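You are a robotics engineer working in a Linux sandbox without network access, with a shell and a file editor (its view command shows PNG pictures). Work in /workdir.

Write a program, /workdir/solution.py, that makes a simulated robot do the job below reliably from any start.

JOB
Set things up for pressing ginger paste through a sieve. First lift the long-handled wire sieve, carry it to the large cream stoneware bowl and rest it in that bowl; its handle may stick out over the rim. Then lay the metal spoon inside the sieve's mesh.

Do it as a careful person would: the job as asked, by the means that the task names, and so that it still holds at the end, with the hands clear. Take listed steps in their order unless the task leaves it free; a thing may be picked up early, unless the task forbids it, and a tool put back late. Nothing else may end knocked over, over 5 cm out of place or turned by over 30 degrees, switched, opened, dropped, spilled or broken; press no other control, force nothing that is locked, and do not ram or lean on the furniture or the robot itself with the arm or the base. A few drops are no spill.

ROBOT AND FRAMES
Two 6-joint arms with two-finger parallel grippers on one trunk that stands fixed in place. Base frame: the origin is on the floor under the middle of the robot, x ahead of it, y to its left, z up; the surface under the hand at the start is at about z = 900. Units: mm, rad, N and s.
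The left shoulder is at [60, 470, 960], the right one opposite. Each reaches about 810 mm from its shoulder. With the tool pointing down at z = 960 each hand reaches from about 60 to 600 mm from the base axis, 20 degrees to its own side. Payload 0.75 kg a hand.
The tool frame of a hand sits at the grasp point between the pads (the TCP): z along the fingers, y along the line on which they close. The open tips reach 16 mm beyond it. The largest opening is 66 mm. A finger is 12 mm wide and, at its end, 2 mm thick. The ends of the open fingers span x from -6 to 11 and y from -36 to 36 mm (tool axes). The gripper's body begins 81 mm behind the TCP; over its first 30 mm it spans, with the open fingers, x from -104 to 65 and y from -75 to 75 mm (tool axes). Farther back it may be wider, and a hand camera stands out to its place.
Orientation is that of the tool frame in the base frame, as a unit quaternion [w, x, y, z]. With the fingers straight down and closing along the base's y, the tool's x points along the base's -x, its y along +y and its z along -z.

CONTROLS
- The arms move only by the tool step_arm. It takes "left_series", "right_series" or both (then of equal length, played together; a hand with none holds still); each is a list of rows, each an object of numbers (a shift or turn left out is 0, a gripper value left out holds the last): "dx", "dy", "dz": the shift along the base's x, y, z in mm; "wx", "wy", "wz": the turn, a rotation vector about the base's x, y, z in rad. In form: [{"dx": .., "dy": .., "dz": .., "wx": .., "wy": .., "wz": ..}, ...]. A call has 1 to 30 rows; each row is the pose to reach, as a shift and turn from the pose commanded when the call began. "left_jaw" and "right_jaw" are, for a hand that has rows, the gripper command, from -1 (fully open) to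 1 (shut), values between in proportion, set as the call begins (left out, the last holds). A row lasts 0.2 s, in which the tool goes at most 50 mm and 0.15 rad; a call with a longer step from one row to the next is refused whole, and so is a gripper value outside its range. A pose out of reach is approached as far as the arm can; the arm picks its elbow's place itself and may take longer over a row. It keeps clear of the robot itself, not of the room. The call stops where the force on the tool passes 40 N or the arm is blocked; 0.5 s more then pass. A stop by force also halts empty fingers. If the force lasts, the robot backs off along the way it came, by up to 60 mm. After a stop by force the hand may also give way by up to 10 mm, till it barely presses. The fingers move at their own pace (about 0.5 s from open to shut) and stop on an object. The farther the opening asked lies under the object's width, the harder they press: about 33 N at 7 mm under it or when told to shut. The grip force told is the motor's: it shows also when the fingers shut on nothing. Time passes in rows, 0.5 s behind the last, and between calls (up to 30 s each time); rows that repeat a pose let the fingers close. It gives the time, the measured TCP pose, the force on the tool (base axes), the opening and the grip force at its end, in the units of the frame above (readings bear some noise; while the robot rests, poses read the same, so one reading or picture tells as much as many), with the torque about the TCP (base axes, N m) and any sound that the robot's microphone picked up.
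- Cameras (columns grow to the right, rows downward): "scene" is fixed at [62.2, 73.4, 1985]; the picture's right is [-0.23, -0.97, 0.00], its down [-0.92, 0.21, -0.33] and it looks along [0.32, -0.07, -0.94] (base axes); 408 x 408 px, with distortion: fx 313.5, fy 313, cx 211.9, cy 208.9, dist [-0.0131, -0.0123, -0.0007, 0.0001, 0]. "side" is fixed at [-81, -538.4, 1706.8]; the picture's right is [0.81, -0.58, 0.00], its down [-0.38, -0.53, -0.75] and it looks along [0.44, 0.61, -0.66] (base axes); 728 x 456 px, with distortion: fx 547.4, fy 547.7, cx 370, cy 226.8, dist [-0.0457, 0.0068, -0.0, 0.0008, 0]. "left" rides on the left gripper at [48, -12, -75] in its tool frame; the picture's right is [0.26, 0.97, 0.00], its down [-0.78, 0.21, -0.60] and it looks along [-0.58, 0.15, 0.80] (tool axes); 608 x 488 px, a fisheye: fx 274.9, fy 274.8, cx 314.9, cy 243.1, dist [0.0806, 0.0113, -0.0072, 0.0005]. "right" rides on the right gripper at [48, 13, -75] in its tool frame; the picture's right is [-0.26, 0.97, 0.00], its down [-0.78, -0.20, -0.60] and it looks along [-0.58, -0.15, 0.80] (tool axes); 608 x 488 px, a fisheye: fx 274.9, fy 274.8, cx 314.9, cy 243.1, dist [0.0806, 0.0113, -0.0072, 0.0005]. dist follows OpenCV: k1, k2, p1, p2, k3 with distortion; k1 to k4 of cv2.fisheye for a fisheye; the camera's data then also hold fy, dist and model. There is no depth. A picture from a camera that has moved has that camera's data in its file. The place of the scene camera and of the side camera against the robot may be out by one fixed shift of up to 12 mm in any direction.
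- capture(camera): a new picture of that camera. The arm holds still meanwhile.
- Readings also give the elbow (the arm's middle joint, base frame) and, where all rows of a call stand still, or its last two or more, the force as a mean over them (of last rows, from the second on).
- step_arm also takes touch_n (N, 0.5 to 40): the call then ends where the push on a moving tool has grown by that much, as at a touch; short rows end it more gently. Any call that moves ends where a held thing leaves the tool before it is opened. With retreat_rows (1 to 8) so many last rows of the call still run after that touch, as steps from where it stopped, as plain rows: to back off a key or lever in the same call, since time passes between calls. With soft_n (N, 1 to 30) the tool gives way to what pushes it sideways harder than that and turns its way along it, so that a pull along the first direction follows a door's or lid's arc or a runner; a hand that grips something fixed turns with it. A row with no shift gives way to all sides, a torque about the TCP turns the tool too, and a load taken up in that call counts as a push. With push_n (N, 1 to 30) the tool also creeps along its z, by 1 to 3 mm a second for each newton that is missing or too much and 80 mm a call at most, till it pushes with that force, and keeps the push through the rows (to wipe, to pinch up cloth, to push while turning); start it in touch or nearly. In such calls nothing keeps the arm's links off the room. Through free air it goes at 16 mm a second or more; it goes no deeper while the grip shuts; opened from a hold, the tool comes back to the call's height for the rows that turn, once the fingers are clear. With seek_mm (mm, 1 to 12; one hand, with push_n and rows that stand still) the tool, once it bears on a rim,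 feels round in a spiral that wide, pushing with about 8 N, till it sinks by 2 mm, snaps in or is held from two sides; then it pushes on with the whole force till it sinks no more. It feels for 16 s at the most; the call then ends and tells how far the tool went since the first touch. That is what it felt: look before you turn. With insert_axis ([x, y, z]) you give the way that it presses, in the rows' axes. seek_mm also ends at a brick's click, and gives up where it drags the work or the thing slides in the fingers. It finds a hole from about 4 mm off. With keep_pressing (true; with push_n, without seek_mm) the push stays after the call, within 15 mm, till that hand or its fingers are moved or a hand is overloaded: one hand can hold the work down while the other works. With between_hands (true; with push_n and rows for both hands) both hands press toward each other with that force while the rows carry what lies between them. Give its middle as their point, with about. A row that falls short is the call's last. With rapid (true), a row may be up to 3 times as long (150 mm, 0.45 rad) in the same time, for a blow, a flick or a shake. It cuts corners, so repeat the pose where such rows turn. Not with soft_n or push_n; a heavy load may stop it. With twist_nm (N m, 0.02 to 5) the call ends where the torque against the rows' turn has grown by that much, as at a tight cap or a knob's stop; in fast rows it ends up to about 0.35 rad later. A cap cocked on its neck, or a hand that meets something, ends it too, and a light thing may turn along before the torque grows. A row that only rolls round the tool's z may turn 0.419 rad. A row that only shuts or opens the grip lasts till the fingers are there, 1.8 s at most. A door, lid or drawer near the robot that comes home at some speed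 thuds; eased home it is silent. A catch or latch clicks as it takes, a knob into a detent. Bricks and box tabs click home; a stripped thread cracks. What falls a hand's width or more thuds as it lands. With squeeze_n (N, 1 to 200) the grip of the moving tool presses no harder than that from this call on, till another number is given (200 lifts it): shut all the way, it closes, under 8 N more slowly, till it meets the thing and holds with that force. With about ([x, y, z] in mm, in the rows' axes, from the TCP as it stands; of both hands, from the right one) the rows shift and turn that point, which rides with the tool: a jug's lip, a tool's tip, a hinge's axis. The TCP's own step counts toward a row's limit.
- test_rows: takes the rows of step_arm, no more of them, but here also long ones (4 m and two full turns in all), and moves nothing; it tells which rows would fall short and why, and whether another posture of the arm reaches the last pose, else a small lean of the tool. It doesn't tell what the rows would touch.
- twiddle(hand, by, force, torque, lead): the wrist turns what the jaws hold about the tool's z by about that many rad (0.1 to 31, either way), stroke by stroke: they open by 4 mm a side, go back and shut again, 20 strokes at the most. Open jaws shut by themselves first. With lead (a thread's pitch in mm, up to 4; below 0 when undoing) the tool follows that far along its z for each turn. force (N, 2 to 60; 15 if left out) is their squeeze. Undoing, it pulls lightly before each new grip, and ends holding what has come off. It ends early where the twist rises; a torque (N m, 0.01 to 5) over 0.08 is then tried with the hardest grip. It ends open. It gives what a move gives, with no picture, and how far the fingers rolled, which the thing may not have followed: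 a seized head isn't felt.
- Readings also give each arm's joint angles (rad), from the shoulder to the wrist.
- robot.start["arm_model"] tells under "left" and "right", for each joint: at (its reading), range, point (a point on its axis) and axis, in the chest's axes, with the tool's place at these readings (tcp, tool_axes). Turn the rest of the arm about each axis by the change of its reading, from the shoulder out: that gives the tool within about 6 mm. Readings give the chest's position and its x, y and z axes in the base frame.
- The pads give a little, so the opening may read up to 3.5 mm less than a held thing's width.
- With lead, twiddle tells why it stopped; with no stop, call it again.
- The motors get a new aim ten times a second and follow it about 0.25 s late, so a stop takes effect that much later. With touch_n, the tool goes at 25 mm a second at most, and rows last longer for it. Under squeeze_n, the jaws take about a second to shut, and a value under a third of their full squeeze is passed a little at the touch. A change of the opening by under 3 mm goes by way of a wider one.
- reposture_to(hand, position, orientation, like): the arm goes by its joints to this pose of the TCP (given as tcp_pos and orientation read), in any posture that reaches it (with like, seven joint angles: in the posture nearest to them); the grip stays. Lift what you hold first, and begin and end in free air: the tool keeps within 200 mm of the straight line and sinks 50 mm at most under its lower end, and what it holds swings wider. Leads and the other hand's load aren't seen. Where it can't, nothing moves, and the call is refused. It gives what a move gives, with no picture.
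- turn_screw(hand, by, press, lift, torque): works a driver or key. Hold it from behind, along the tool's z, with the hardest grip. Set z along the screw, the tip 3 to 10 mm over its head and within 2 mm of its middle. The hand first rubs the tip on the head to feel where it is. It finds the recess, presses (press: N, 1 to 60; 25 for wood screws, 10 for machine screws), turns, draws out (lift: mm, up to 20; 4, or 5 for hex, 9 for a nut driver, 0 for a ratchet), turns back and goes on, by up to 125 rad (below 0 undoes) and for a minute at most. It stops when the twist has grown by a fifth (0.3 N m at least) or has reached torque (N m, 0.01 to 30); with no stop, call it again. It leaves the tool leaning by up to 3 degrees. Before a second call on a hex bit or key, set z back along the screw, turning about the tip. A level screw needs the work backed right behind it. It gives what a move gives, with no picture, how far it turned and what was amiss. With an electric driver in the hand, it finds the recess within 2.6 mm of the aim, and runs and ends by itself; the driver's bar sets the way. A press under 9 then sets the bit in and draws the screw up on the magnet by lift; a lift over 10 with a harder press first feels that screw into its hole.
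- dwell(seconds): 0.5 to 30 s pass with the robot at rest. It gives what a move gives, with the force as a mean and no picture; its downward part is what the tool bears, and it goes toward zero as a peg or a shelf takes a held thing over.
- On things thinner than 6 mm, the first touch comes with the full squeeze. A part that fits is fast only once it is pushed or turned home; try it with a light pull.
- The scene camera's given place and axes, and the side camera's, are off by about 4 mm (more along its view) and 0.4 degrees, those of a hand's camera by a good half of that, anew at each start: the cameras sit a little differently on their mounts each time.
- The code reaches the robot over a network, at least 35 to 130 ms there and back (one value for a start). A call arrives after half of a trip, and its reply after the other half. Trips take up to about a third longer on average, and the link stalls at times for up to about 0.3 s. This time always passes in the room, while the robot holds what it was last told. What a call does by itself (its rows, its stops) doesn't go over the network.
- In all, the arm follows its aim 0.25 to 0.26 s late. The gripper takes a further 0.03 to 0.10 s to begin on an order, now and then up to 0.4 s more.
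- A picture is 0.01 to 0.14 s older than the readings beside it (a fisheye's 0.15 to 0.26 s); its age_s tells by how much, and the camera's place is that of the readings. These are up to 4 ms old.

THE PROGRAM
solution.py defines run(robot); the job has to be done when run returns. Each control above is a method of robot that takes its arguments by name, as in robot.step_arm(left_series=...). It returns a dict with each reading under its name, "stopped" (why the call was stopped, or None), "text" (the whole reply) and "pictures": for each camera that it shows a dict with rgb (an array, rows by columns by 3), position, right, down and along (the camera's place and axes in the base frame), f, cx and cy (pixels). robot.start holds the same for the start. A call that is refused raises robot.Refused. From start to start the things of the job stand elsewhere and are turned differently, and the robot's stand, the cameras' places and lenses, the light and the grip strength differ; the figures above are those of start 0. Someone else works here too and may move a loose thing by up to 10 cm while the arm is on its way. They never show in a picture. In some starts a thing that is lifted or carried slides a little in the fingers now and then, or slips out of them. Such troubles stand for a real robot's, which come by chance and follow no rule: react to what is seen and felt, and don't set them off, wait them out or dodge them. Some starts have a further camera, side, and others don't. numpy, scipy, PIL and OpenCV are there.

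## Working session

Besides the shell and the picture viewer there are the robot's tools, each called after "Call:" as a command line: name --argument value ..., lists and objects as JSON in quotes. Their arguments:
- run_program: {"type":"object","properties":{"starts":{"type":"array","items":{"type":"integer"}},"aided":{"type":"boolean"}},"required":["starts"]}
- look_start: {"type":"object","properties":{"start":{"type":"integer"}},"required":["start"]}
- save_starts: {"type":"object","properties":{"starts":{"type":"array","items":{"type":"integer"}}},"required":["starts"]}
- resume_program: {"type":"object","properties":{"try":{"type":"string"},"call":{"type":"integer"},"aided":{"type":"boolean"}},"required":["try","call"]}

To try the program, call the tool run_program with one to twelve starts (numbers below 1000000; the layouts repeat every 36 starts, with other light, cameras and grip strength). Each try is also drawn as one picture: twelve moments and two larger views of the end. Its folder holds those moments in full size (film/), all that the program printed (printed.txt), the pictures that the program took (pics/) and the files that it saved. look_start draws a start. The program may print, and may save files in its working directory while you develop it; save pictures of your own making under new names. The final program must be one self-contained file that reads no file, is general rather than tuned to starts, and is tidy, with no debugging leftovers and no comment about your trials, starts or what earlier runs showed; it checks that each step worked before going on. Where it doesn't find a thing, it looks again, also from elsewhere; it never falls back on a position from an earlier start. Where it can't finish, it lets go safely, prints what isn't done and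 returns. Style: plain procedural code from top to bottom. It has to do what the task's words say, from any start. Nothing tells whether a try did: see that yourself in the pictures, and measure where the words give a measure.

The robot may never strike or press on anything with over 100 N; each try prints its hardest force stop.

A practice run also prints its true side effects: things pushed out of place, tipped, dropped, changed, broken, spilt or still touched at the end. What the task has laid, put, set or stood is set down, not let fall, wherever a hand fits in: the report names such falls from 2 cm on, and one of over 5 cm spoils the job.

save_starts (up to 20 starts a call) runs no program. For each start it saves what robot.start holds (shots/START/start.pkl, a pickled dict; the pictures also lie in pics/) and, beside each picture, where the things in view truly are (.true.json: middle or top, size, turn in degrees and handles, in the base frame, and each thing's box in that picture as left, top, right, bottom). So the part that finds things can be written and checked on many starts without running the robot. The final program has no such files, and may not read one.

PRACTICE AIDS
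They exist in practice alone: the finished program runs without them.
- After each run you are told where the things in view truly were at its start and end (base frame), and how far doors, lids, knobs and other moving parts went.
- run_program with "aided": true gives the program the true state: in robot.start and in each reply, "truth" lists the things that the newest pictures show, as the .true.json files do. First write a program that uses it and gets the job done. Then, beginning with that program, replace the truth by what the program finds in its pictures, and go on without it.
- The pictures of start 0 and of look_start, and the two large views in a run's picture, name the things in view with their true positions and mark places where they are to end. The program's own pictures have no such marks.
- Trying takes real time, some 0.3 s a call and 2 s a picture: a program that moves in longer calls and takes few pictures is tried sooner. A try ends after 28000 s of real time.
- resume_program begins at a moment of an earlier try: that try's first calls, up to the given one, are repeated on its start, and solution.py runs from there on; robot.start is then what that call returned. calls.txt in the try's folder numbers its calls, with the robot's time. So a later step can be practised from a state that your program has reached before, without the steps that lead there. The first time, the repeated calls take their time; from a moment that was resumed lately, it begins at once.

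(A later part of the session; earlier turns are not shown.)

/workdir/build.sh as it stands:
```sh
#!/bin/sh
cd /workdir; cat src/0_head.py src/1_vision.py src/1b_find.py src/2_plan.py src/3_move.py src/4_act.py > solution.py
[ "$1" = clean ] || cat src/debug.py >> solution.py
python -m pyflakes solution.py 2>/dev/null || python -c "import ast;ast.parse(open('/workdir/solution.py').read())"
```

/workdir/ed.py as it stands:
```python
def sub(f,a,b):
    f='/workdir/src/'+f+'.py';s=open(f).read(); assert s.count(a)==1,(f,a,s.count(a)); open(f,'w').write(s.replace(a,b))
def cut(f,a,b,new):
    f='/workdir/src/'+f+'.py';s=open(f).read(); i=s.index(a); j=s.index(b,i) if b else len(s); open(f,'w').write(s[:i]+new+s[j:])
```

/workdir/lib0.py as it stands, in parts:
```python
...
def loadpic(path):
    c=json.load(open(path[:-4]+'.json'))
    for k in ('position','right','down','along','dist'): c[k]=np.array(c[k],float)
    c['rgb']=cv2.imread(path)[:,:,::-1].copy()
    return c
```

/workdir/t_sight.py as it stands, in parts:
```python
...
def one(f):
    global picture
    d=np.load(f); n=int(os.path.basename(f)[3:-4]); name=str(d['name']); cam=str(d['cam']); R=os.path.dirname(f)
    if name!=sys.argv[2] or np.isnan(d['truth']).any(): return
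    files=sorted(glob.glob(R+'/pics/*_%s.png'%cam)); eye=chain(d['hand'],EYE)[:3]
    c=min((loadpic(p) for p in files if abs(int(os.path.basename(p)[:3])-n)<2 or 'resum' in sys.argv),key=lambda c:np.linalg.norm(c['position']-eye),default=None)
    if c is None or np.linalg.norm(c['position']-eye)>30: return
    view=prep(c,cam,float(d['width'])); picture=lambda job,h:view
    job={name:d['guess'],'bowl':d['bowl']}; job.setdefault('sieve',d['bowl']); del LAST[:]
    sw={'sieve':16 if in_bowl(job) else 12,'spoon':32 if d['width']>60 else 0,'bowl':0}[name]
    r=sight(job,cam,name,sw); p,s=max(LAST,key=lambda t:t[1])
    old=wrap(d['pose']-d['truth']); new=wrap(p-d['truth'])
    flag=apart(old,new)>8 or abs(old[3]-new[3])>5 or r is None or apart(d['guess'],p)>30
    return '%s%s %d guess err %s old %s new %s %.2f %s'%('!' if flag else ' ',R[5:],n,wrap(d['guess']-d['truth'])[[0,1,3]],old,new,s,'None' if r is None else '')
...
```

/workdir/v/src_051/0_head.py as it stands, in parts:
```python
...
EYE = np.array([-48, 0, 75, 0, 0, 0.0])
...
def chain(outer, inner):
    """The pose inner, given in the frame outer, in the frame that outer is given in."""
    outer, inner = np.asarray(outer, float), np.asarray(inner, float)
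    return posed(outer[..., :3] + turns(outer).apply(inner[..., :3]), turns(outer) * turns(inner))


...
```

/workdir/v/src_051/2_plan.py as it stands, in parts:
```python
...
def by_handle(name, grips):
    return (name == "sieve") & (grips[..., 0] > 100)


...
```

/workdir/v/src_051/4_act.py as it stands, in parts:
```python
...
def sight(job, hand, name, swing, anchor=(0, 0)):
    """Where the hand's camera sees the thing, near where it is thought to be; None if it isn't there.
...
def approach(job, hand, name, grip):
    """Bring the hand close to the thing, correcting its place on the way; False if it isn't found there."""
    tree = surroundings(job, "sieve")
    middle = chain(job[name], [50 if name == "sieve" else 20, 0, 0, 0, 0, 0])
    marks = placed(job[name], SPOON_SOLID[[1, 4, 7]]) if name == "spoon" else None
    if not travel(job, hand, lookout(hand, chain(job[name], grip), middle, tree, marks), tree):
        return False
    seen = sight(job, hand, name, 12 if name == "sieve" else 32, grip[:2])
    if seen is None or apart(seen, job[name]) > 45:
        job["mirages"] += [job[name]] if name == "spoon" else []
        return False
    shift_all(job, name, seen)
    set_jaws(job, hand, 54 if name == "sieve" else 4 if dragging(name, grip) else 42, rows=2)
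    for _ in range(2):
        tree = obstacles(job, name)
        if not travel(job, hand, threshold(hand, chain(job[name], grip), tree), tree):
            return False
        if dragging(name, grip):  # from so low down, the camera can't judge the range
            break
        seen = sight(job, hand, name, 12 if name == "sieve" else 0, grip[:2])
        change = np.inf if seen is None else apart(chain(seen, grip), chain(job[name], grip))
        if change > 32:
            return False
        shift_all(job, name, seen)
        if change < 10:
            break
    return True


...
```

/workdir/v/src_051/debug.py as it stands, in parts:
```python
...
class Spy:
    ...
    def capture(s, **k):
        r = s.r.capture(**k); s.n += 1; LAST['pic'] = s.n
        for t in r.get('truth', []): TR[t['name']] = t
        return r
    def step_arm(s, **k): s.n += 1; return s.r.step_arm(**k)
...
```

```bash
cd /workdir && ls runs/051_start2038/pics | head -30; cat fits.py | head -20
```

```text
000_left.json
000_left.png
000_right.json
000_right.png
000_scene.json
000_scene.png
000_side.json
000_side.png
006_scene.json
006_scene.png
007_side.json
007_side.png
008_right.json
008_right.png
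009_left.json
009_left.png
016_scene.json
016_scene.png
017_side.json
017_side.png
018_right.json
018_right.png
022_right.json
022_right.png
028_right.json
028_right.png
032_scene.json
032_scene.png
033_side.json
033_side.png
from dl import *
run=glob.glob(f'runs/{sys.argv[1]}*')[0];ims=[]
caps=[int(l.split()[0]) for l in open(run+'/calls.txt') if 'capture' in l]
files=[f for f in sorted(glob.glob(run+'/pics/*.png')) if '/000_' not in f]
def pic(n): return loadpic(files[caps.index(n)])
if __name__=='__main__':
  for n in eval(sys.argv[2]):
    c=pic(n);items=[]
    if os.path.exists(f'{run}/fit{n}.npz'):
        z=np.load(f'{run}/fit{n}.npz');items=[(z['model'],z['pose'])]
    ims.append(label(draw(c,items,float(sys.argv[4]) if len(sys.argv)>4 else 1),str(n)))
  save('a',tile(ims,int(sys.argv[3])))
```

```bash
cd /workdir && python - <<'E'
s=open('t_sight.py').read()
a=s.index("    files=sorted(");b=s.index("    if c is None")
s=s[:a]+'''    caps=[int(l.split()[0]) for l in open(R+'/calls.txt') if 'capture' in l]; eye=chain(d['hand'],EYE)[:3]
    files=[p for p in sorted(glob.glob(R+'/pics/*.png')) if '/000_' not in p]
    c=loadpic(files[caps.index(n)]) if n in caps else None
'''+s[b:]
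open('t_sight.py','w').write(s)
E
time OMP_NUM_THREADS=1 timeout 570 python t_sight.py 039,045,046,051 sieve
```

```text
110 fits
!039_start123 24 guess err [-1. -8. -2.] old [-2. 11.  0.  1. -8. -2.] new [ -4.   1. -13.   0.   1.  -3.] 0.45 
!039_start136 20 guess err [11. 46.  0.] old [  43. -161.    0.   10.    6.   -1.] new [-0. -2. -5. -0. -0. -2.] 0.26 
!046_start1017 20 guess err [-57.  28.  -2.] old [ 5.  8. -0. -1. -2. -1.] new [ 6.  9.  0. -0. -3. -0.] 0.32 
!046_start1043 18 guess err [-74.  19.   2.] old [-18.   6.   0.  13.  -9.   3.] new [-12.  -1. -15.   2.   4.   3.] 0.33 
!051_start2031 25 guess err [25. 50. -2.] old [ 46. 154.   0.  16.   5.  -0.] new [-4. -5. -5.  0.  2. -1.] 0.29 
!051_start2038 120 guess err [18. -5.  2.] old [ 24. -13.  -4.  -0.   9.   2.] new [ 14. -13. -11.  -1.   8.   4.] 0.33 
!051_start2038 23 guess err [-14.  53.  -2.] old [-1. -3.  0.  0.  2. -1.] new [ -1.  -3. -10.   0.   2.  -1.] 0.30 
!051_start2038 34 guess err [-6.  4. -0.] old [  5.  -6. -12. -21.   3.   1.] new [  5.  -5. -13.  -2.   3.   2.] 0.45 
!051_start2038 51 guess err [1. 3. 1.] old [102. -17.   7.  12. -20.  -6.] new [  3.   0.  -2. -16.  -3.  -1.] 0.36 
!051_start2038 70 guess err [ 1.  1. -0.] old [100.   4.   3.  20. -14.  -4.] new [-3. -2. -2. -0. -2.  1.] 0.42 
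!051_start2040 25 guess err [-64.  35.  -1.] old [ 1.  6.  0.  2. -4. -3.] new [ 1.  5.  0.  2. -3. -3.] 0.34 
!051_start2044 19 guess err [-73.  23.  -1.] old [ 13. 151.   0.   2.  12.  -4.] new [-3. 10. -9. -3. -0. -1.] 0.20 
!051_start2044 35 guess err [-4. -8.  8.] old [119.   6.   1.  53. -17.   1.] new [ 2.  3. -1.  1.  0. -1.] 0.28 
!051_start2044 53 guess err [-6. -8.  8.] old [105.   3.   3.  45. -18.  -2.] new [ 3. -0. -2.  1. -0. -1.] 0.28 
!051_start2044 69 guess err [ 1. -6.  4.] old [105.  -1.   4.  50. -18.   1.] new [19. 15. -1. -2.  5. -4.] 0.28 
real	1m35.358s
user	3m4.633s
sys	0m0.396s
```

```bash
cd /workdir && cat > e_tmp.py <<'E'
from ed import *
sub('4_act','''seen = sight(job, hand, name, 12 if name == "sieve" else 0, grip[:2])''','''seen = sight(job, hand, name, 12 if by_handle(name, grip) else 0, grip[:2])''')
E
python e_tmp.py; OMP_NUM_THREADS=1 timeout 400 python t_sight.py 039,045,046,051 spoon;  OMP_NUM_THREADS=1 timeout 150 python t_sight.py 039,045,046,051 bowl
```

```text
67 fits
!045_start1018 64 guess err [  -2.   -0. -176.] old [-0.  9.  0.  0.  2. -4.] new [-0.  9.  1.  0.  2. -5.] 0.55 None
!046_start1034 68 guess err [-31. -48.   7.] old [ -2.  18.  -3.   5.  -1. -10.] new [ -1.  17.  -2.   5.   0. -10.] 0.23 
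!051_start2030 117 guess err [1. 7. 2.] old [-0.  7. -1. -4.  3. -1.] new [  6. -15.  -2.  -3.  -1.  -2.] 0.41 
22 fits
!051_start2019 48 guess err [ 3. -9.  0.] old [ 9.  7. -4.  0. -4.  2.] new [-1.  8. -2. -0. -1.  3.] 0.49 
```

```bash
cd /workdir && ./build.sh clean && python -m pyflakes solution.py; awk 'length>125' solution.py | wc -l; wc -l solution.py; cp solution.py v/sol_clean_052.py; rm -rf v/src_052; cp -r src v/src_052
```

```text
0
1191 solution.py
python3.13: No module named pyflakes
```

Call:
run_program --starts '[3044,3045,3047,3049,3050,3051,3053,3054,3055,3056,3057,3058]'

```text
start 3044: the program ran to its end; ended at 199 s after 112 calls; force stops 0; side effects: none; picture: runs/052_start3044/film.png
truly, at the start (base frame, mm): sieve middle [350.0, -230.0, 946.0], turned -90.0 degrees; stoneware mixing bowl middle [400.0, 70.0, 962.0], turned -90.0 degrees; spoon middle [579.0, -65.0, 909.0], turned -93.0 degrees; yellow citrus reamer middle [524.0, -337.0, 1030.0], turned -90.0 degrees; juicer cup middle [516.0, -337.0, 961.0], turned -90.0 degrees; batter tub lid middle [423.0, -535.0, 1105.0], turned -90.0 degrees; gold jar lid middle [644.0, -253.0, 1022.0], turned -70.0 degrees; hand soap pump middle [675.0, -186.0, 1091.0], slid to -0.0 (shut 0.0, open 12.0); batter tub middle [423.0, -535.0, 1003.0], turned -90.0 degrees; ginger paste jar middle [644.0, -253.0, 962.0], turned -70.0 degrees
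truly, at the end (base frame, mm): sieve middle [322.0, 35.0, 990.0], turned -153.0 degrees; stoneware mixing bowl middle [399.0, 70.0, 962.0], turned -89.0 degrees; spoon middle [401.0, 102.0, 963.0], turned -146.0 degrees; batter tub lid middle [423.0, -535.0, 1105.0], turned -90.0 degrees; batter tub middle [423.0, -535.0, 1003.0], turned -90.0 degrees; yellow citrus reamer middle [524.0, -337.0, 1030.0], turned -90.0 degrees; spare tub lid middle [577.0, -709.0, 1107.0], turned -90.0 degrees; juicer cup middle [516.0, -337.0, 961.0], turned -90.0 degrees
truly, parts that move: hand soap pump slides from 0 (shut) to 12 (open) mm: -0 at the start, -0 to -0 on the way, -0 at the end; front lid clip turns from 0 (shut) to 110 (open) degrees: 0 at the start, 0 to 0 on the way, 0 at the end; left lid clip turns from 0 (shut) to 110 (open) degrees: 0 at the start, 0 to 0 on the way, 0 at the end
Done: the sieve rests in the bowl and the spoon lies in its mesh.

start 3045: the program ran to its end; ended at 193 s after 106 calls; force stops 0; side effects: none; picture: runs/052_start3045/film.png
truly, at the start (base frame, mm): sieve middle [350.0, -280.0, 946.0], turned -90.0 degrees; stoneware mixing bowl middle [400.0, 20.0, 962.0], turned -90.0 degrees; spoon middle [577.0, -157.0, 909.0], turned 173.0 degrees; yellow citrus reamer middle [524.0, -387.0, 1030.0], turned -90.0 degrees; juicer cup middle [516.0, -387.0, 961.0], turned -90.0 degrees; batter tub lid middle [423.0, -585.0, 1105.0], turned -90.0 degrees; hand soap pump middle [675.0, -236.0, 1091.0], slid to -0.0 (shut 0.0, open 12.0); gold jar lid middle [644.0, -303.0, 1022.0], turned -70.0 degrees; batter tub middle [423.0, -585.0, 1003.0], turned -90.0 degrees
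truly, at the end (base frame, mm): sieve middle [322.0, 4.0, 988.0], turned -175.0 degrees; stoneware mixing bowl middle [397.0, 19.0, 962.0], turned -86.0 degrees; spoon middle [374.0, -34.0, 979.0], turned 59.0 degrees; batter tub lid middle [423.0, -585.0, 1105.0], turned -90.0 degrees; batter tub middle [423.0, -585.0, 1003.0], turned -90.0 degrees; yellow citrus reamer middle [524.0, -387.0, 1030.0], turned -90.0 degrees; juicer cup middle [516.0, -387.0, 961.0], turned -90.0 degrees; spare tub lid middle [577.0, -759.0, 1107.0], turned -90.0 degrees
truly, parts that move: hand soap pump slides from 0 (shut) to 12 (open) mm: -0 at the start, -0 to -0 on the way, -0 at the end; front lid clip turns from 0 (shut) to 110 (open) degrees: 0 at the start, 0 to 0 on the way, 0 at the end; left lid clip turns from 0 (shut) to 110 (open) degrees: 0 at the start, 0 to 0 on the way, 0 at the end
Done: the sieve rests in the bowl and the spoon lies in its mesh.

start 3047: the program ran to its end; ended at 294 s after 143 calls; force stops 0; side effects: none; picture: runs/052_start3047/film.png
truly, at the start (base frame, mm): sieve middle [350.0, -280.0, 946.0], turned -90.0 degrees; stoneware mixing bowl middle [365.0, 59.0, 962.0], turned 173.0 degrees; spoon middle [582.0, -157.0, 909.0], turned 2.0 degrees; batter tub lid middle [423.0, -585.0, 1105.0], turned -90.0 degrees; yellow citrus reamer middle [524.0, -387.0, 1030.0], turned -90.0 degrees; juicer cup middle [516.0, -386.0, 961.0], turned -90.0 degrees; batter tub middle [423.0, -585.0, 1003.0], turned -90.0 degrees; gold jar lid middle [644.0, -303.0, 1022.0], turned -70.0 degrees; hand soap pump middle [675.0, -236.0, 1091.0], slid to -0.0 (shut 0.0, open 12.0)
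truly, at the end (base frame, mm): sieve middle [282.0, 37.0, 990.0], turned -160.0 degrees; stoneware mixing bowl middle [365.0, 60.0, 962.0], turned 172.0 degrees; spoon middle [396.0, 47.0, 965.0], turned 145.0 degrees; batter tub lid middle [423.0, -585.0, 1105.0], turned -90.0 degrees; batter tub middle [423.0, -585.0, 1003.0], turned -90.0 degrees; yellow citrus reamer middle [524.0, -387.0, 1030.0], turned -90.0 degrees; juicer cup middle [516.0, -386.0, 961.0], turned -90.0 degrees; spare tub lid middle [577.0, -759.0, 1107.0], turned -90.0 degrees
truly, parts that move: hand soap pump slides from 0 (shut) to 12 (open) mm: -0 at the start, -0 to -0 on the way, -0 at the end; front lid clip turns from 0 (shut) to 110 (open) degrees: 0 at the start, 0 to 0 on the way, 0 at the end; left lid clip turns from 0 (shut) to 110 (open) degrees: 0 at the start, 0 to 0 on the way, 0 at the end; back lid clip turns from 0 (shut) to 110 (open) degrees: 0 at the start, 0 to 0 on the way, 0 at the end
Done: the sieve rests in the bowl and the spoon lies in its mesh.

start 3049: the program ran to its end; ended at 197 s after 111 calls; force stops 0; side effects: none; picture: runs/052_start3049/film.png
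truly, at the start (base frame, mm): sieve middle [350.0, -230.0, 946.0], turned -90.0 degrees; stoneware mixing bowl middle [375.0, 95.0, 962.0], turned -93.0 degrees; spoon middle [530.0, -130.0, 909.0], turned 0.0 degrees; batter tub lid middle [423.0, -535.0, 1105.0], turned -90.0 degrees; yellow citrus reamer middle [524.0, -337.0, 1030.0], turned -90.0 degrees; juicer cup middle [516.0, -337.0, 961.0], turned -90.0 degrees; batter tub middle [423.0, -535.0, 1003.0], turned -90.0 degrees; gold jar lid middle [644.0, -253.0, 1022.0], turned -70.0 degrees; hand soap pump middle [675.0, -186.0, 1091.0], slid to -0.0 (shut 0.0, open 12.0); ginger paste jar middle [644.0, -253.0, 962.0], turned -70.0 degrees; steel milk jug middle [619.0, -386.0, 947.0], turned -150.0 degrees; front lid clip middle [738.0, -266.0, 1100.0], turned to 0.0 degrees (shut 0.0, open 110.0)
truly, at the end (base frame, mm): sieve middle [300.0, 54.0, 989.0], turned -146.0 degrees; stoneware mixing bowl middle [374.0, 94.0, 962.0], turned -95.0 degrees; spoon middle [342.0, 66.0, 984.0], turned 50.0 degrees; batter tub lid middle [423.0, -535.0, 1105.0], turned -90.0 degrees; batter tub middle [423.0, -535.0, 1003.0], turned -90.0 degrees; yellow citrus reamer middle [524.0, -337.0, 1030.0], turned -90.0 degrees; spare tub lid middle [577.0, -709.0, 1107.0], turned -90.0 degrees; juicer cup middle [516.0, -337.0, 961.0], turned -90.0 degrees
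truly, parts that move: hand soap pump slides from 0 (shut) to 12 (open) mm: -0 at the start, -0 to -0 on the way, -0 at the end; front lid clip turns from 0 (shut) to 110 (open) degrees: 0 at the start, 0 to 0 on the way, 0 at the end; left lid clip turns from 0 (shut) to 110 (open) degrees: 0 at the start, 0 to 0 on the way, 0 at the end
Done: the sieve rests in the bowl and the spoon lies in its mesh.

start 3050: the program ran to its end; ended at 293 s after 154 calls; force stops 0; side effects: none; picture: runs/052_start3050/film.png
truly, at the start (base frame, mm): sieve middle [400.0, -230.0, 946.0], turned -90.0 degrees; stoneware mixing bowl middle [427.0, 95.0, 962.0], turned 179.0 degrees; spoon middle [580.0, -130.0, 909.0], turned 0.0 degrees; yellow citrus reamer middle [574.0, -337.0, 1030.0], turned -90.0 degrees; batter tub lid middle [473.0, -535.0, 1105.0], turned -90.0 degrees; juicer cup middle [566.0, -336.0, 961.0], turned -90.0 degrees; batter tub middle [473.0, -535.0, 1003.0], turned -90.0 degrees; gold jar lid middle [694.0, -253.0, 1022.0], turned -70.0 degrees
truly, at the end (base frame, mm): sieve middle [350.0, 45.0, 991.0], turned -147.0 degrees; stoneware mixing bowl middle [426.0, 94.0, 962.0], turned -177.0 degrees; spoon middle [415.0, 39.0, 982.0], turned 94.0 degrees; batter tub lid middle [473.0, -535.0, 1105.0], turned -90.0 degrees; batter tub middle [473.0, -535.0, 1003.0], turned -90.0 degrees; yellow citrus reamer middle [574.0, -337.0, 1030.0], turned -90.0 degrees; spare tub lid middle [627.0, -709.0, 1107.0], turned -90.0 degrees; juicer cup middle [566.0, -336.0, 961.0], turned -90.0 degrees
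truly, parts that move: hand soap pump slides from 0 (shut) to 12 (open) mm: -0 at the start, -0 to -0 on the way, -0 at the end; front lid clip turns from 0 (shut) to 110 (open) degrees: 0 at the start, 0 to 0 on the way, 0 at the end; left lid clip turns from 0 (shut) to 110 (open) degrees: 0 at the start, 0 to 0 on the way, 0 at the end
Done: the sieve rests in the bowl and the spoon lies in its mesh.

start 3051: the program ran to its end; ended at 340 s after 172 calls; force stops 0; side effects: none; picture: runs/052_start3051/film.png
truly, at the start (base frame, mm): sieve middle [350.0, -230.0, 946.0], turned -90.0 degrees; stoneware mixing bowl middle [400.0, 70.0, 962.0], turned -90.0 degrees; spoon middle [568.0, -80.0, 909.0], turned 87.0 degrees; yellow citrus reamer middle [524.0, -337.0, 1030.0], turned -90.0 degrees; batter tub lid middle [423.0, -535.0, 1105.0], turned -90.0 degrees; juicer cup middle [516.0, -336.0, 961.0], turned -90.0 degrees; batter tub middle [423.0, -535.0, 1003.0], turned -90.0 degrees; gold jar lid middle [644.0, -253.0, 1022.0], turned -70.0 degrees; hand soap pump middle [675.0, -186.0, 1091.0], slid to -0.0 (shut 0.0, open 12.0)
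truly, at the end (base frame, mm): sieve middle [324.0, 37.0, 988.0], turned -152.0 degrees; stoneware mixing bowl middle [397.0, 68.0, 962.0], turned -87.0 degrees; spoon middle [368.0, 47.0, 982.0], turned 63.0 degrees; batter tub lid middle [423.0, -535.0, 1105.0], turned -90.0 degrees; batter tub middle [423.0, -535.0, 1003.0], turned -90.0 degrees; yellow citrus reamer middle [524.0, -337.0, 1030.0], turned -90.0 degrees; spare tub lid middle [577.0, -709.0, 1107.0], turned -90.0 degrees; juicer cup middle [516.0, -336.0, 961.0], turned -90.0 degrees
truly, parts that move: hand soap pump slides from 0 (shut) to 12 (open) mm: -0 at the start, -0 to -0 on the way, -0 at the end; front lid clip turns from 0 (shut) to 110 (open) degrees: 0 at the start, 0 to 0 on the way, 0 at the end; left lid clip turns from 0 (shut) to 110 (open) degrees: 0 at the start, 0 to 0 on the way, 0 at the end
Done: the sieve rests in the bowl and the spoon lies in its mesh.

start 3053: the program ran to its end; ended at 281 s after 144 calls; force stops 0; side effects: none; picture: runs/052_start3053/film.png
truly, at the start (base frame, mm): sieve middle [400.0, -180.0, 946.0], turned -90.0 degrees; stoneware mixing bowl middle [399.0, 145.0, 962.0], turned 176.0 degrees; spoon middle [580.0, -80.0, 909.0], turned 0.0 degrees; yellow citrus reamer middle [574.0, -287.0, 1030.0], turned -90.0 degrees; batter tub lid middle [473.0, -485.0, 1105.0], turned -90.0 degrees; juicer cup middle [566.0, -287.0, 961.0], turned -90.0 degrees; batter tub middle [473.0, -485.0, 1003.0], turned -90.0 degrees; gold jar lid middle [694.0, -203.0, 1022.0], turned -70.0 degrees; hand soap pump middle [725.0, -136.0, 1091.0], slid to -0.0 (shut 0.0, open 12.0)
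truly, at the end (base frame, mm): sieve middle [336.0, 78.0, 991.0], turned -132.0 degrees; stoneware mixing bowl middle [398.0, 144.0, 962.0], turned 177.0 degrees; spoon middle [353.0, 103.0, 985.0], turned 47.0 degrees; batter tub lid middle [473.0, -485.0, 1105.0], turned -90.0 degrees; batter tub middle [473.0, -485.0, 1003.0], turned -90.0 degrees; spare tub lid middle [627.0, -659.0, 1107.0], turned -90.0 degrees; yellow citrus reamer middle [574.0, -287.0, 1030.0], turned -90.0 degrees
truly, parts that move: hand soap pump slides from 0 (shut) to 12 (open) mm: -0 at the start, -0 to -0 on the way, -0 at the end; front lid clip turns from 0 (shut) to 110 (open) degrees: 0 at the start, 0 to 0 on the way, 0 at the end; left lid clip turns from 0 (shut) to 110 (open) degrees: 0 at the start, 0 to 0 on the way, 0 at the end
Done: the sieve rests in the bowl and the spoon lies in its mesh.

start 3054: the program ran to its end; ended at 1718 s after 682 calls; force stops 0; side effects: none; picture: runs/052_start3054/film.png
truly, at the start (base frame, mm): sieve middle [350.0, -280.0, 946.0], turned -90.0 degrees; stoneware mixing bowl middle [353.0, 84.0, 962.0], turned -1.0 degrees; spoon middle [531.0, -207.0, 909.0], turned 104.0 degrees; yellow citrus reamer middle [524.0, -387.0, 1030.0], turned -90.0 degrees; juicer cup middle [516.0, -386.0, 961.0], turned -90.0 degrees; batter tub lid middle [423.0, -585.0, 1105.0], turned -90.0 degrees; hand soap pump middle [675.0, -236.0, 1091.0], slid to -0.0 (shut 0.0, open 12.0); gold jar lid middle [644.0, -303.0, 1022.0], turned -70.0 degrees; batter tub middle [423.0, -585.0, 1003.0], turned -90.0 degrees
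truly, at the end (base frame, mm): sieve middle [274.0, 37.0, 994.0], turned -157.0 degrees; stoneware mixing bowl middle [352.0, 85.0, 962.0], turned -4.0 degrees; spoon middle [324.0, 142.0, 981.0], turned -111.0 degrees; batter tub lid middle [423.0, -585.0, 1105.0], turned -90.0 degrees; batter tub middle [423.0, -585.0, 1003.0], turned -90.0 degrees; yellow citrus reamer middle [527.0, -388.0, 1030.0], turned -93.0 degrees; juicer cup middle [519.0, -388.0, 961.0], turned -92.0 degrees; spare tub lid middle [577.0, -759.0, 1107.0], turned -90.0 degrees
truly, parts that move: hand soap pump slides from 0 (shut) to 12 (open) mm: -0 at the start, -0 to -0 on the way, -0 at the end; front lid clip turns from 0 (shut) to 110 (open) degrees: 0 at the start, 0 to 0 on the way, 0 at the end; left lid clip turns from 0 (shut) to 110 (open) degrees: 0 at the start, 0 to 0 on the way, 0 at the end; right lid clip turns from 0 (shut) to 110 (open) degrees: 0 at the start, 0 to 0 on the way, 0 at the end; cupboard light switch turns from -26 (shut) to 26 (open) degrees: 26 at the start, 26 to 26 on the way, 26 at the end
Not done: the spoon is not in the sieve; it did not work out in twenty goes

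start 3055: the program ran to its end; ended at 329 s after 179 calls; force stops 0; side effects: none; picture: runs/052_start3055/film.png
truly, at the start (base frame, mm): sieve middle [350.0, -230.0, 946.0], turned -90.0 degrees; stoneware mixing bowl middle [400.0, 70.0, 962.0], turned -90.0 degrees; spoon middle [598.0, -80.0, 909.0], turned -84.0 degrees; yellow citrus reamer middle [524.0, -337.0, 1030.0], turned -90.0 degrees; batter tub lid middle [423.0, -535.0, 1105.0], turned -90.0 degrees; juicer cup middle [516.0, -337.0, 961.0], turned -90.0 degrees; batter tub middle [423.0, -535.0, 1003.0], turned -90.0 degrees; gold jar lid middle [644.0, -253.0, 1022.0], turned -70.0 degrees; hand soap pump middle [675.0, -186.0, 1091.0], slid to -0.0 (shut 0.0, open 12.0)
truly, at the end (base frame, mm): sieve middle [325.0, 18.0, 990.0], turned -140.0 degrees; stoneware mixing bowl middle [397.0, 70.0, 962.0], turned -86.0 degrees; spoon middle [421.0, 103.0, 973.0], turned -126.0 degrees; batter tub lid middle [423.0, -535.0, 1105.0], turned -90.0 degrees; batter tub middle [423.0, -535.0, 1003.0], turned -90.0 degrees; yellow citrus reamer middle [524.0, -337.0, 1030.0], turned -90.0 degrees; spare tub lid middle [577.0, -709.0, 1107.0], turned -90.0 degrees; juicer cup middle [516.0, -337.0, 961.0], turned -90.0 degrees
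truly, parts that move: hand soap pump slides from 0 (shut) to 12 (open) mm: -0 at the start, -0 to -0 on the way, -0 at the end; front lid clip turns from 0 (shut) to 110 (open) degrees: 0 at the start, 0 to 0 on the way, 0 at the end; left lid clip turns from 0 (shut) to 110 (open) degrees: 0 at the start, 0 to 0 on the way, 0 at the end
Done: the sieve rests in the bowl and the spoon lies in its mesh.

start 3056: the program ran to its end; ended at 280 s after 142 calls; force stops 0; side effects: none; picture: runs/052_start3056/film.png
truly, at the start (base frame, mm): sieve middle [350.0, -230.0, 946.0], turned -90.0 degrees; stoneware mixing bowl middle [368.0, 149.0, 962.0], turned -100.0 degrees; spoon middle [522.0, -118.0, 909.0], turned -93.0 degrees; batter tub lid middle [423.0, -535.0, 1105.0], turned -90.0 degrees; yellow citrus reamer middle [524.0, -337.0, 1030.0], turned -90.0 degrees; juicer cup middle [516.0, -337.0, 961.0], turned -90.0 degrees; batter tub middle [423.0, -535.0, 1003.0], turned -90.0 degrees; gold jar lid middle [644.0, -253.0, 1022.0], turned -70.0 degrees; hand soap pump middle [675.0, -186.0, 1091.0], slid to -0.0 (shut 0.0, open 12.0); ginger paste jar middle [644.0, -253.0, 962.0], turned -70.0 degrees; steel milk jug middle [619.0, -386.0, 947.0], turned -150.0 degrees
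truly, at the end (base frame, mm): sieve middle [305.0, 83.0, 991.0], turned -134.0 degrees; stoneware mixing bowl middle [367.0, 149.0, 962.0], turned -98.0 degrees; spoon middle [317.0, 115.0, 985.0], turned 30.0 degrees; batter tub lid middle [423.0, -535.0, 1105.0], turned -90.0 degrees; batter tub middle [423.0, -535.0, 1003.0], turned -90.0 degrees; yellow citrus reamer middle [524.0, -337.0, 1030.0], turned -90.0 degrees; spare tub lid middle [577.0, -709.0, 1107.0], turned -90.0 degrees; juicer cup middle [516.0, -337.0, 961.0], turned -90.0 degrees
truly, parts that move: hand soap pump slides from 0 (shut) to 12 (open) mm: -0 at the start, -0 to -0 on the way, -0 at the end; front lid clip turns from 0 (shut) to 110 (open) degrees: 0 at the start, 0 to 0 on the way, 0 at the end; left lid clip turns from 0 (shut) to 110 (open) degrees: 0 at the start, 0 to 0 on the way, 0 at the end
Done: the sieve rests in the bowl and the spoon lies in its mesh.

start 3057: the program ran to its end; ended at 264 s after 136 calls; force stops 0; side effects: none; picture: runs/052_start3057/film.png
truly, at the start (base frame, mm): sieve middle [350.0, -230.0, 946.0], turned -90.0 degrees; stoneware mixing bowl middle [364.0, 175.0, 962.0], turned 180.0 degrees; spoon middle [541.0, -101.0, 909.0], turned -135.0 degrees; yellow citrus reamer middle [524.0, -337.0, 1030.0], turned -90.0 degrees; juicer cup middle [516.0, -337.0, 961.0], turned -90.0 degrees; batter tub lid middle [423.0, -535.0, 1105.0], turned -90.0 degrees; hand soap pump middle [675.0, -186.0, 1091.0], slid to -0.0 (shut 0.0, open 12.0); gold jar lid middle [644.0, -253.0, 1022.0], turned -70.0 degrees; batter tub middle [423.0, -535.0, 1003.0], turned -90.0 degrees; ginger paste jar middle [644.0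, -253.0, 962.0], turned -70.0 degrees
truly, at the end (base frame, mm): sieve middle [307.0, 101.0, 991.0], turned -128.0 degrees; stoneware mixing bowl middle [361.0, 173.0, 962.0], turned -178.0 degrees; spoon middle [318.0, 131.0, 985.0], turned 33.0 degrees; batter tub lid middle [423.0, -535.0, 1105.0], turned -90.0 degrees; batter tub middle [423.0, -535.0, 1003.0], turned -90.0 degrees; yellow citrus reamer middle [524.0, -337.0, 1030.0], turned -90.0 degrees; spare tub lid middle [577.0, -709.0, 1107.0], turned -90.0 degrees; juicer cup middle [516.0, -337.0, 961.0], turned -90.0 degrees
truly, parts that move: hand soap pump slides from 0 (shut) to 12 (open) mm: -0 at the start, -0 to -0 on the way, -0 at the end; front lid clip turns from 0 (shut) to 110 (open) degrees: 0 at the start, 0 to 0 on the way, 0 at the end; left lid clip turns from 0 (shut) to 110 (open) degrees: 0 at the start, 0 to 0 on the way, 0 at the end
Done: the sieve rests in the bowl and the spoon lies in its mesh.

start 3058: the program ran to its end; ended at 185 s after 100 calls; force stops 0; side effects: none; picture: runs/052_start3058/film.png
truly, at the start (base frame, mm): sieve middle [350.0, -230.0, 946.0], turned -90.0 degrees; stoneware mixing bowl middle [351.0, 88.0, 962.0], turned -90.0 degrees; spoon middle [528.0, -118.0, 909.0], turned -92.0 degrees; yellow citrus reamer middle [524.0, -337.0, 1030.0], turned -90.0 degrees; batter tub lid middle [423.0, -535.0, 1105.0], turned -90.0 degrees; juicer cup middle [516.0, -337.0, 961.0], turned -90.0 degrees; gold jar lid middle [644.0, -253.0, 1022.0], turned -70.0 degrees; batter tub middle [423.0, -535.0, 1003.0], turned -90.0 degrees; hand soap pump middle [675.0, -186.0, 1091.0], slid to -0.0 (shut 0.0, open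 12.0); ginger paste jar middle [644.0, -253.0, 962.0], turned -70.0 degrees
truly, at the end (base frame, mm): sieve middle [275.0, 51.0, 989.0], turned -155.0 degrees; stoneware mixing bowl middle [349.0, 86.0, 962.0], turned -87.0 degrees; spoon middle [357.0, 120.0, 970.0], turned -119.0 degrees; batter tub lid middle [423.0, -535.0, 1105.0], turned -90.0 degrees; batter tub middle [423.0, -535.0, 1003.0], turned -90.0 degrees; yellow citrus reamer middle [524.0, -337.0, 1030.0], turned -90.0 degrees; spare tub lid middle [577.0, -709.0, 1107.0], turned -90.0 degrees; juicer cup middle [516.0, -337.0, 961.0], turned -90.0 degrees
truly, parts that move: hand soap pump slides from 0 (shut) to 12 (open) mm: -0 at the start, -0 to -0 on the way, -0 at the end; front lid clip turns from 0 (shut) to 110 (open) degrees: 0 at the start, 0 to 0 on the way, 0 at the end; left lid clip turns from 0 (shut) to 110 (open) degrees: 0 at the start, 0 to 0 on the way, 0 at the end
Done: the sieve rests in the bowl and the spoon lies in its mesh.
```

```bash
cd /workdir; cat ends.py; OMP_NUM_THREADS=1 python ends.py 052 4
```

```text
import sys,glob,cv2,numpy as np
from lib0 import tile
ims=[]
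for d in sorted(glob.glob(f'runs/{sys.argv[1]}*')):
    f=[p for p in sorted(glob.glob(d+'/pics/*.png')) if p.endswith(('left.png','right.png'))][-1]
    im=cv2.imread(f)[0:400,100:500];im=cv2.resize(im,(280,280));cv2.putText(im,d[14:],(4,18),0,0.6,(0,255,255),2);ims.append(im)
cv2.imwrite('v/b.png',tile(ims,int(sys.argv[2])))
```

View /workdir/runs/052_start3054/film.png

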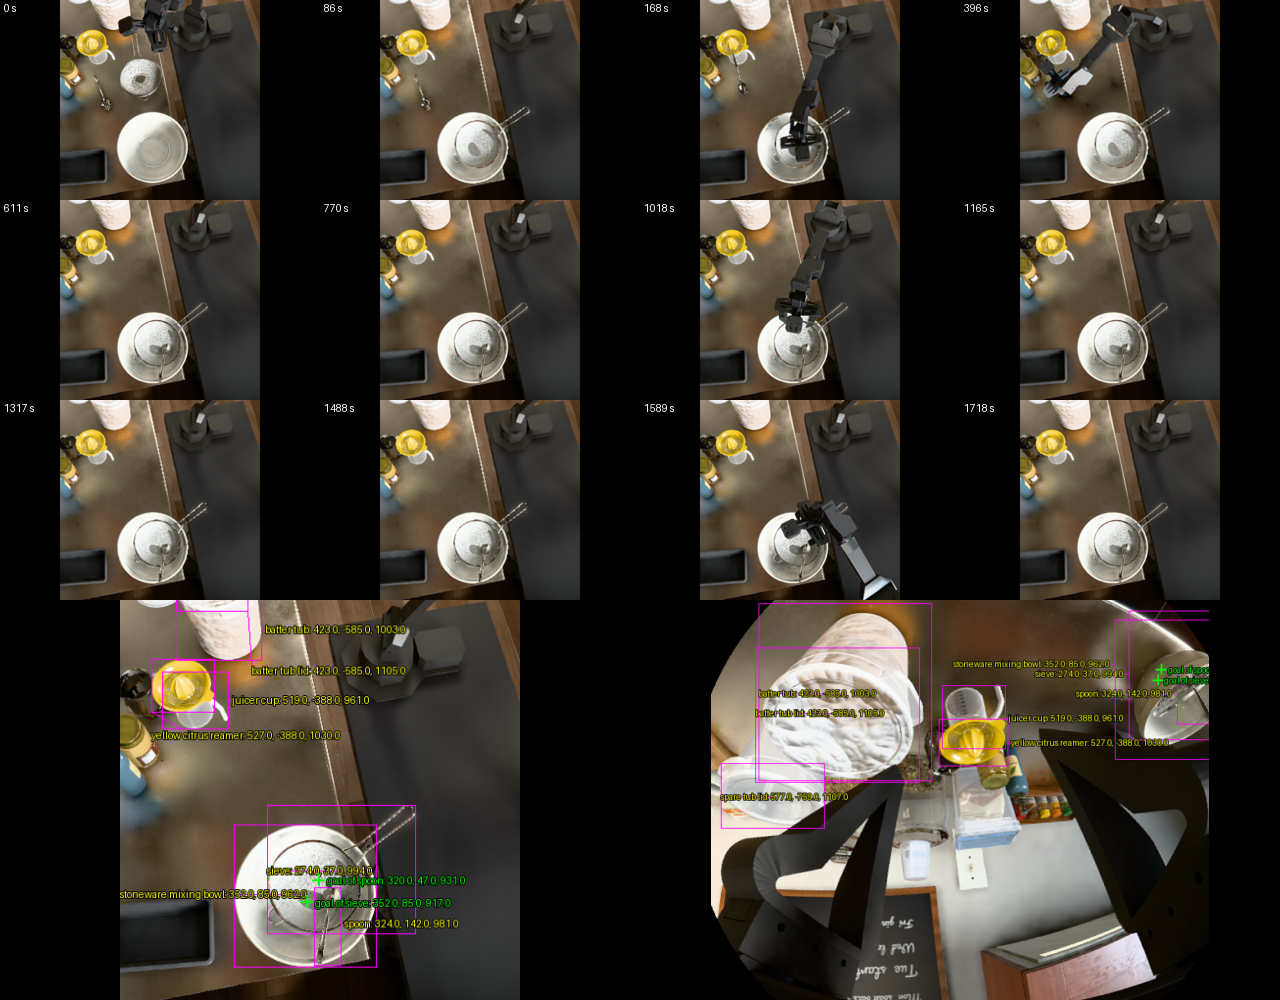

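```bash
cd /workdir && python - <<'E'
import glob,os
R='runs/052_start3054'
L=[l.split() for l in open(R+'/calls.txt')]
caps=[(int(l[0]),float(l[1])) for l in L if 'capture' in l]
files=[p for p in sorted(glob.glob(R+'/pics/*.png')) if '/000_' not in p]
print(' '.join('%d:%.0f%s'%(n,t,os.path.basename(f)[4:6]) for (n,t),f in zip(caps,files) if t<800))
E
```

```text
5:7sc 6:7si 7:8ri 8:9le 13:26sc 14:26si 15:26ri 18:32ri 22:37ri 34:61sc 35:61si 49:86sc 50:86si 51:88ri 52:88le 57:109sc 58:110si 59:110ri 62:118ri 67:125ri 72:130ri 88:160sc 89:160si 100:181sc 101:181si 102:183ri 103:183le 106:194le 115:230sc 116:230si 117:230ri 121:239ri 124:248sc 125:248si 126:249ri 127:250le 130:259le 139:295sc 140:296si 141:296ri 145:304ri 149:310ri 152:313ri 164:337sc 165:337si 166:339ri 167:339le 170:350le 178:383ri 182:389ri 205:430sc 206:430si 207:432ri 208:432le 211:443le 219:478sc 220:478si 221:479ri 224:486ri 229:493ri 232:496ri 246:525sc 247:525si 257:544sc 258:544si 259:547ri 260:547le 263:558le 267:569ri 271:576le 278:594sc 279:594si 280:595le 283:603le 286:611sc 287:611si 288:613ri 289:613le 292:625le 296:636ri 300:643le 307:672sc 308:672si 309:673ri 312:680ri 315:688sc 316:689si 317:691ri 318:691le 321:702le 325:713ri 329:720le 337:751sc 338:751si 339:752le 344:762le 347:770sc 348:770si 349:772ri 350:772le 354:784le 358:795ri
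```

View /workdir/v/b.png

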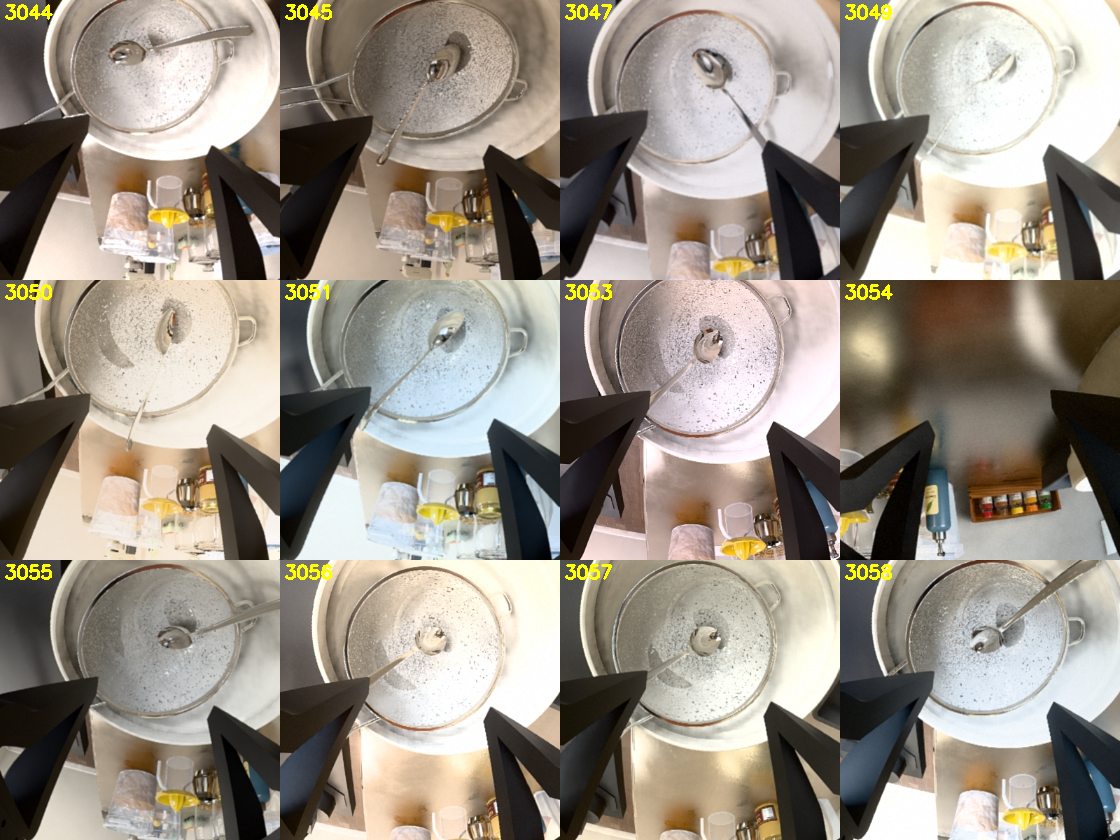

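```bash
cd /workdir && OMP_NUM_THREADS=1 python fits.py 052_start3054 "[62,72,89,101,121,152,165,182,206,224,232,247,258,263,292]" 5 0.52
```

```text
(no output)
```

View /workdir/v/a.png

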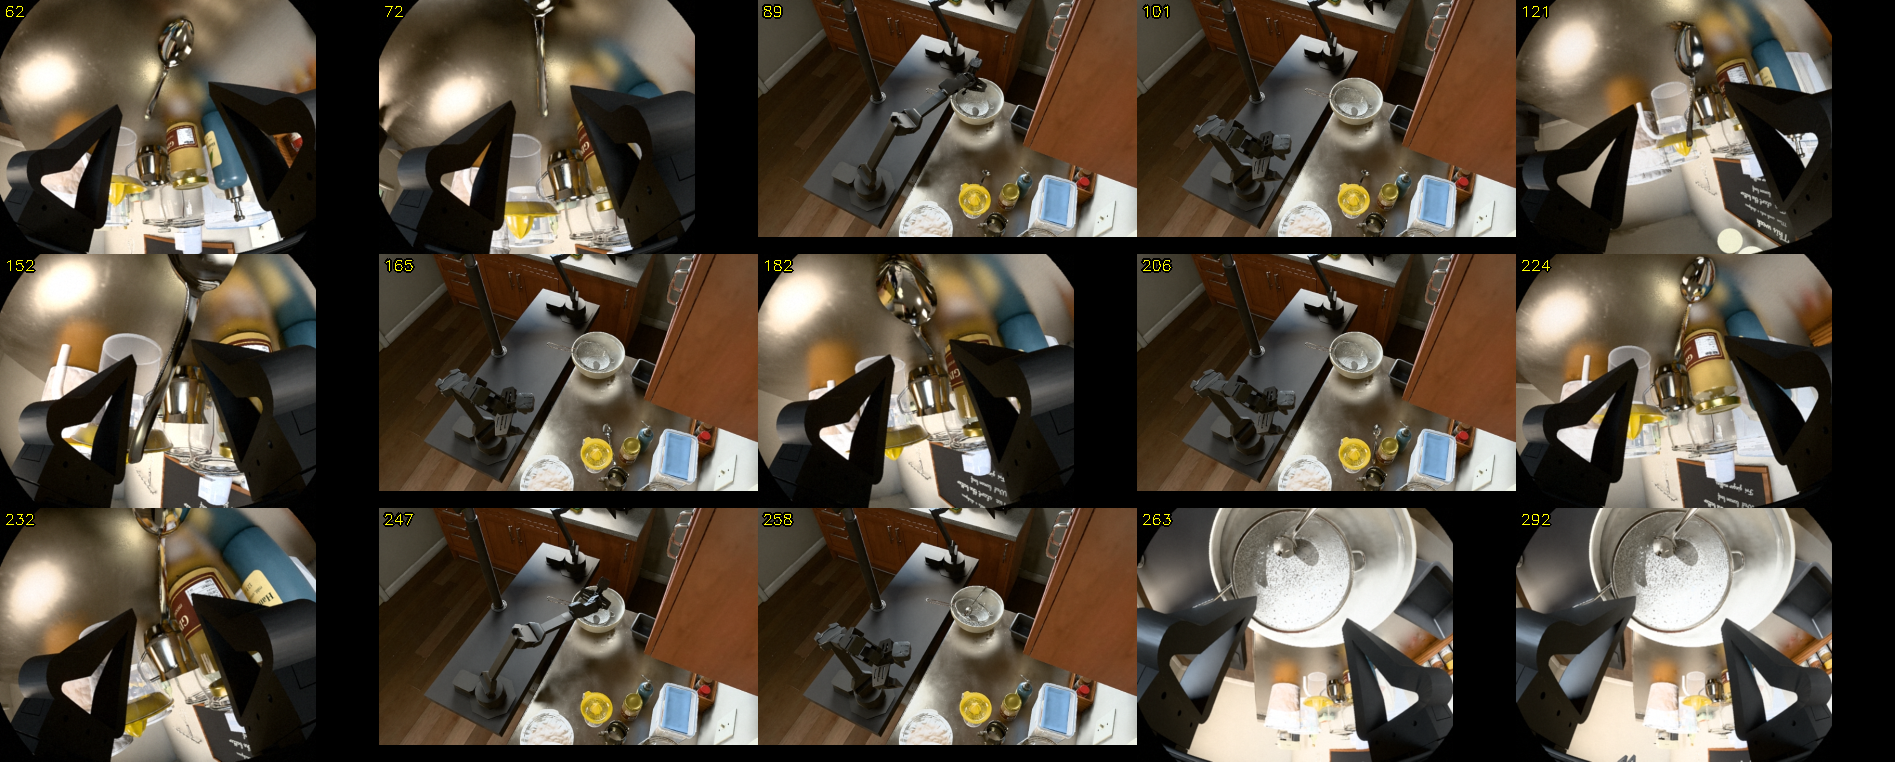

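```bash
cd /workdir && sed -n 50,92p runs/052_start3054/calls.txt | tr '\n' ';' ; cat > solution.py <<'E'
def run(robot):
    r=robot.start
    print(r['text'][:900])
    r=robot.capture(camera='right')
    for t in r.get('truth',[]):
        if t['name']=='spoon': print(t)
    r=robot.capture(camera='scene')
    for t in r.get('truth',[]):
        if t['name']=='spoon': print(t)
    for k in range(3):
        r=robot.step_arm(right_series=[{}]*3); print(r['right_grip_width'],r['right_grasp_force'])
E
```

```text
50 86.2 s capture;51 88.0 s capture;52 88.2 s capture;53 101.1 s step_arm;54 102.5 s step_arm;55 108.3 s step_arm;56 109.3 s step_arm;57 109.4 s capture;58 109.5 s capture;59 110.0 s capture;60 116.7 s step_arm;61 117.9 s step_arm;62 118.0 s capture;63 121.2 s step_arm;64 122.9 s step_arm;65 123.8 s step_arm;66 124.8 s step_arm;67 124.9 s capture;68 126.8 s step_arm;69 127.8 s step_arm;70 128.8 s step_arm;71 129.8 s step_arm;72 129.9 s capture;73 132.4 s step_arm;74 133.4 s step_arm;75 134.4 s step_arm;76 136.4 s step_arm;77 138.3 s step_arm;78 140.5 s step_arm;79 143.3 s step_arm;80 144.7 s step_arm;81 145.9 s step_arm;82 148.4 s step_arm;83 149.4 s step_arm;84 155.8 s step_arm;85 157.4 s step_arm;86 158.6 s step_arm;87 159.6 s step_arm;88 159.7 s capture;89 159.8 s capture;90 161.6 s step_arm;91 162.6 s step_arm;92 164.6 s step_arm;
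```

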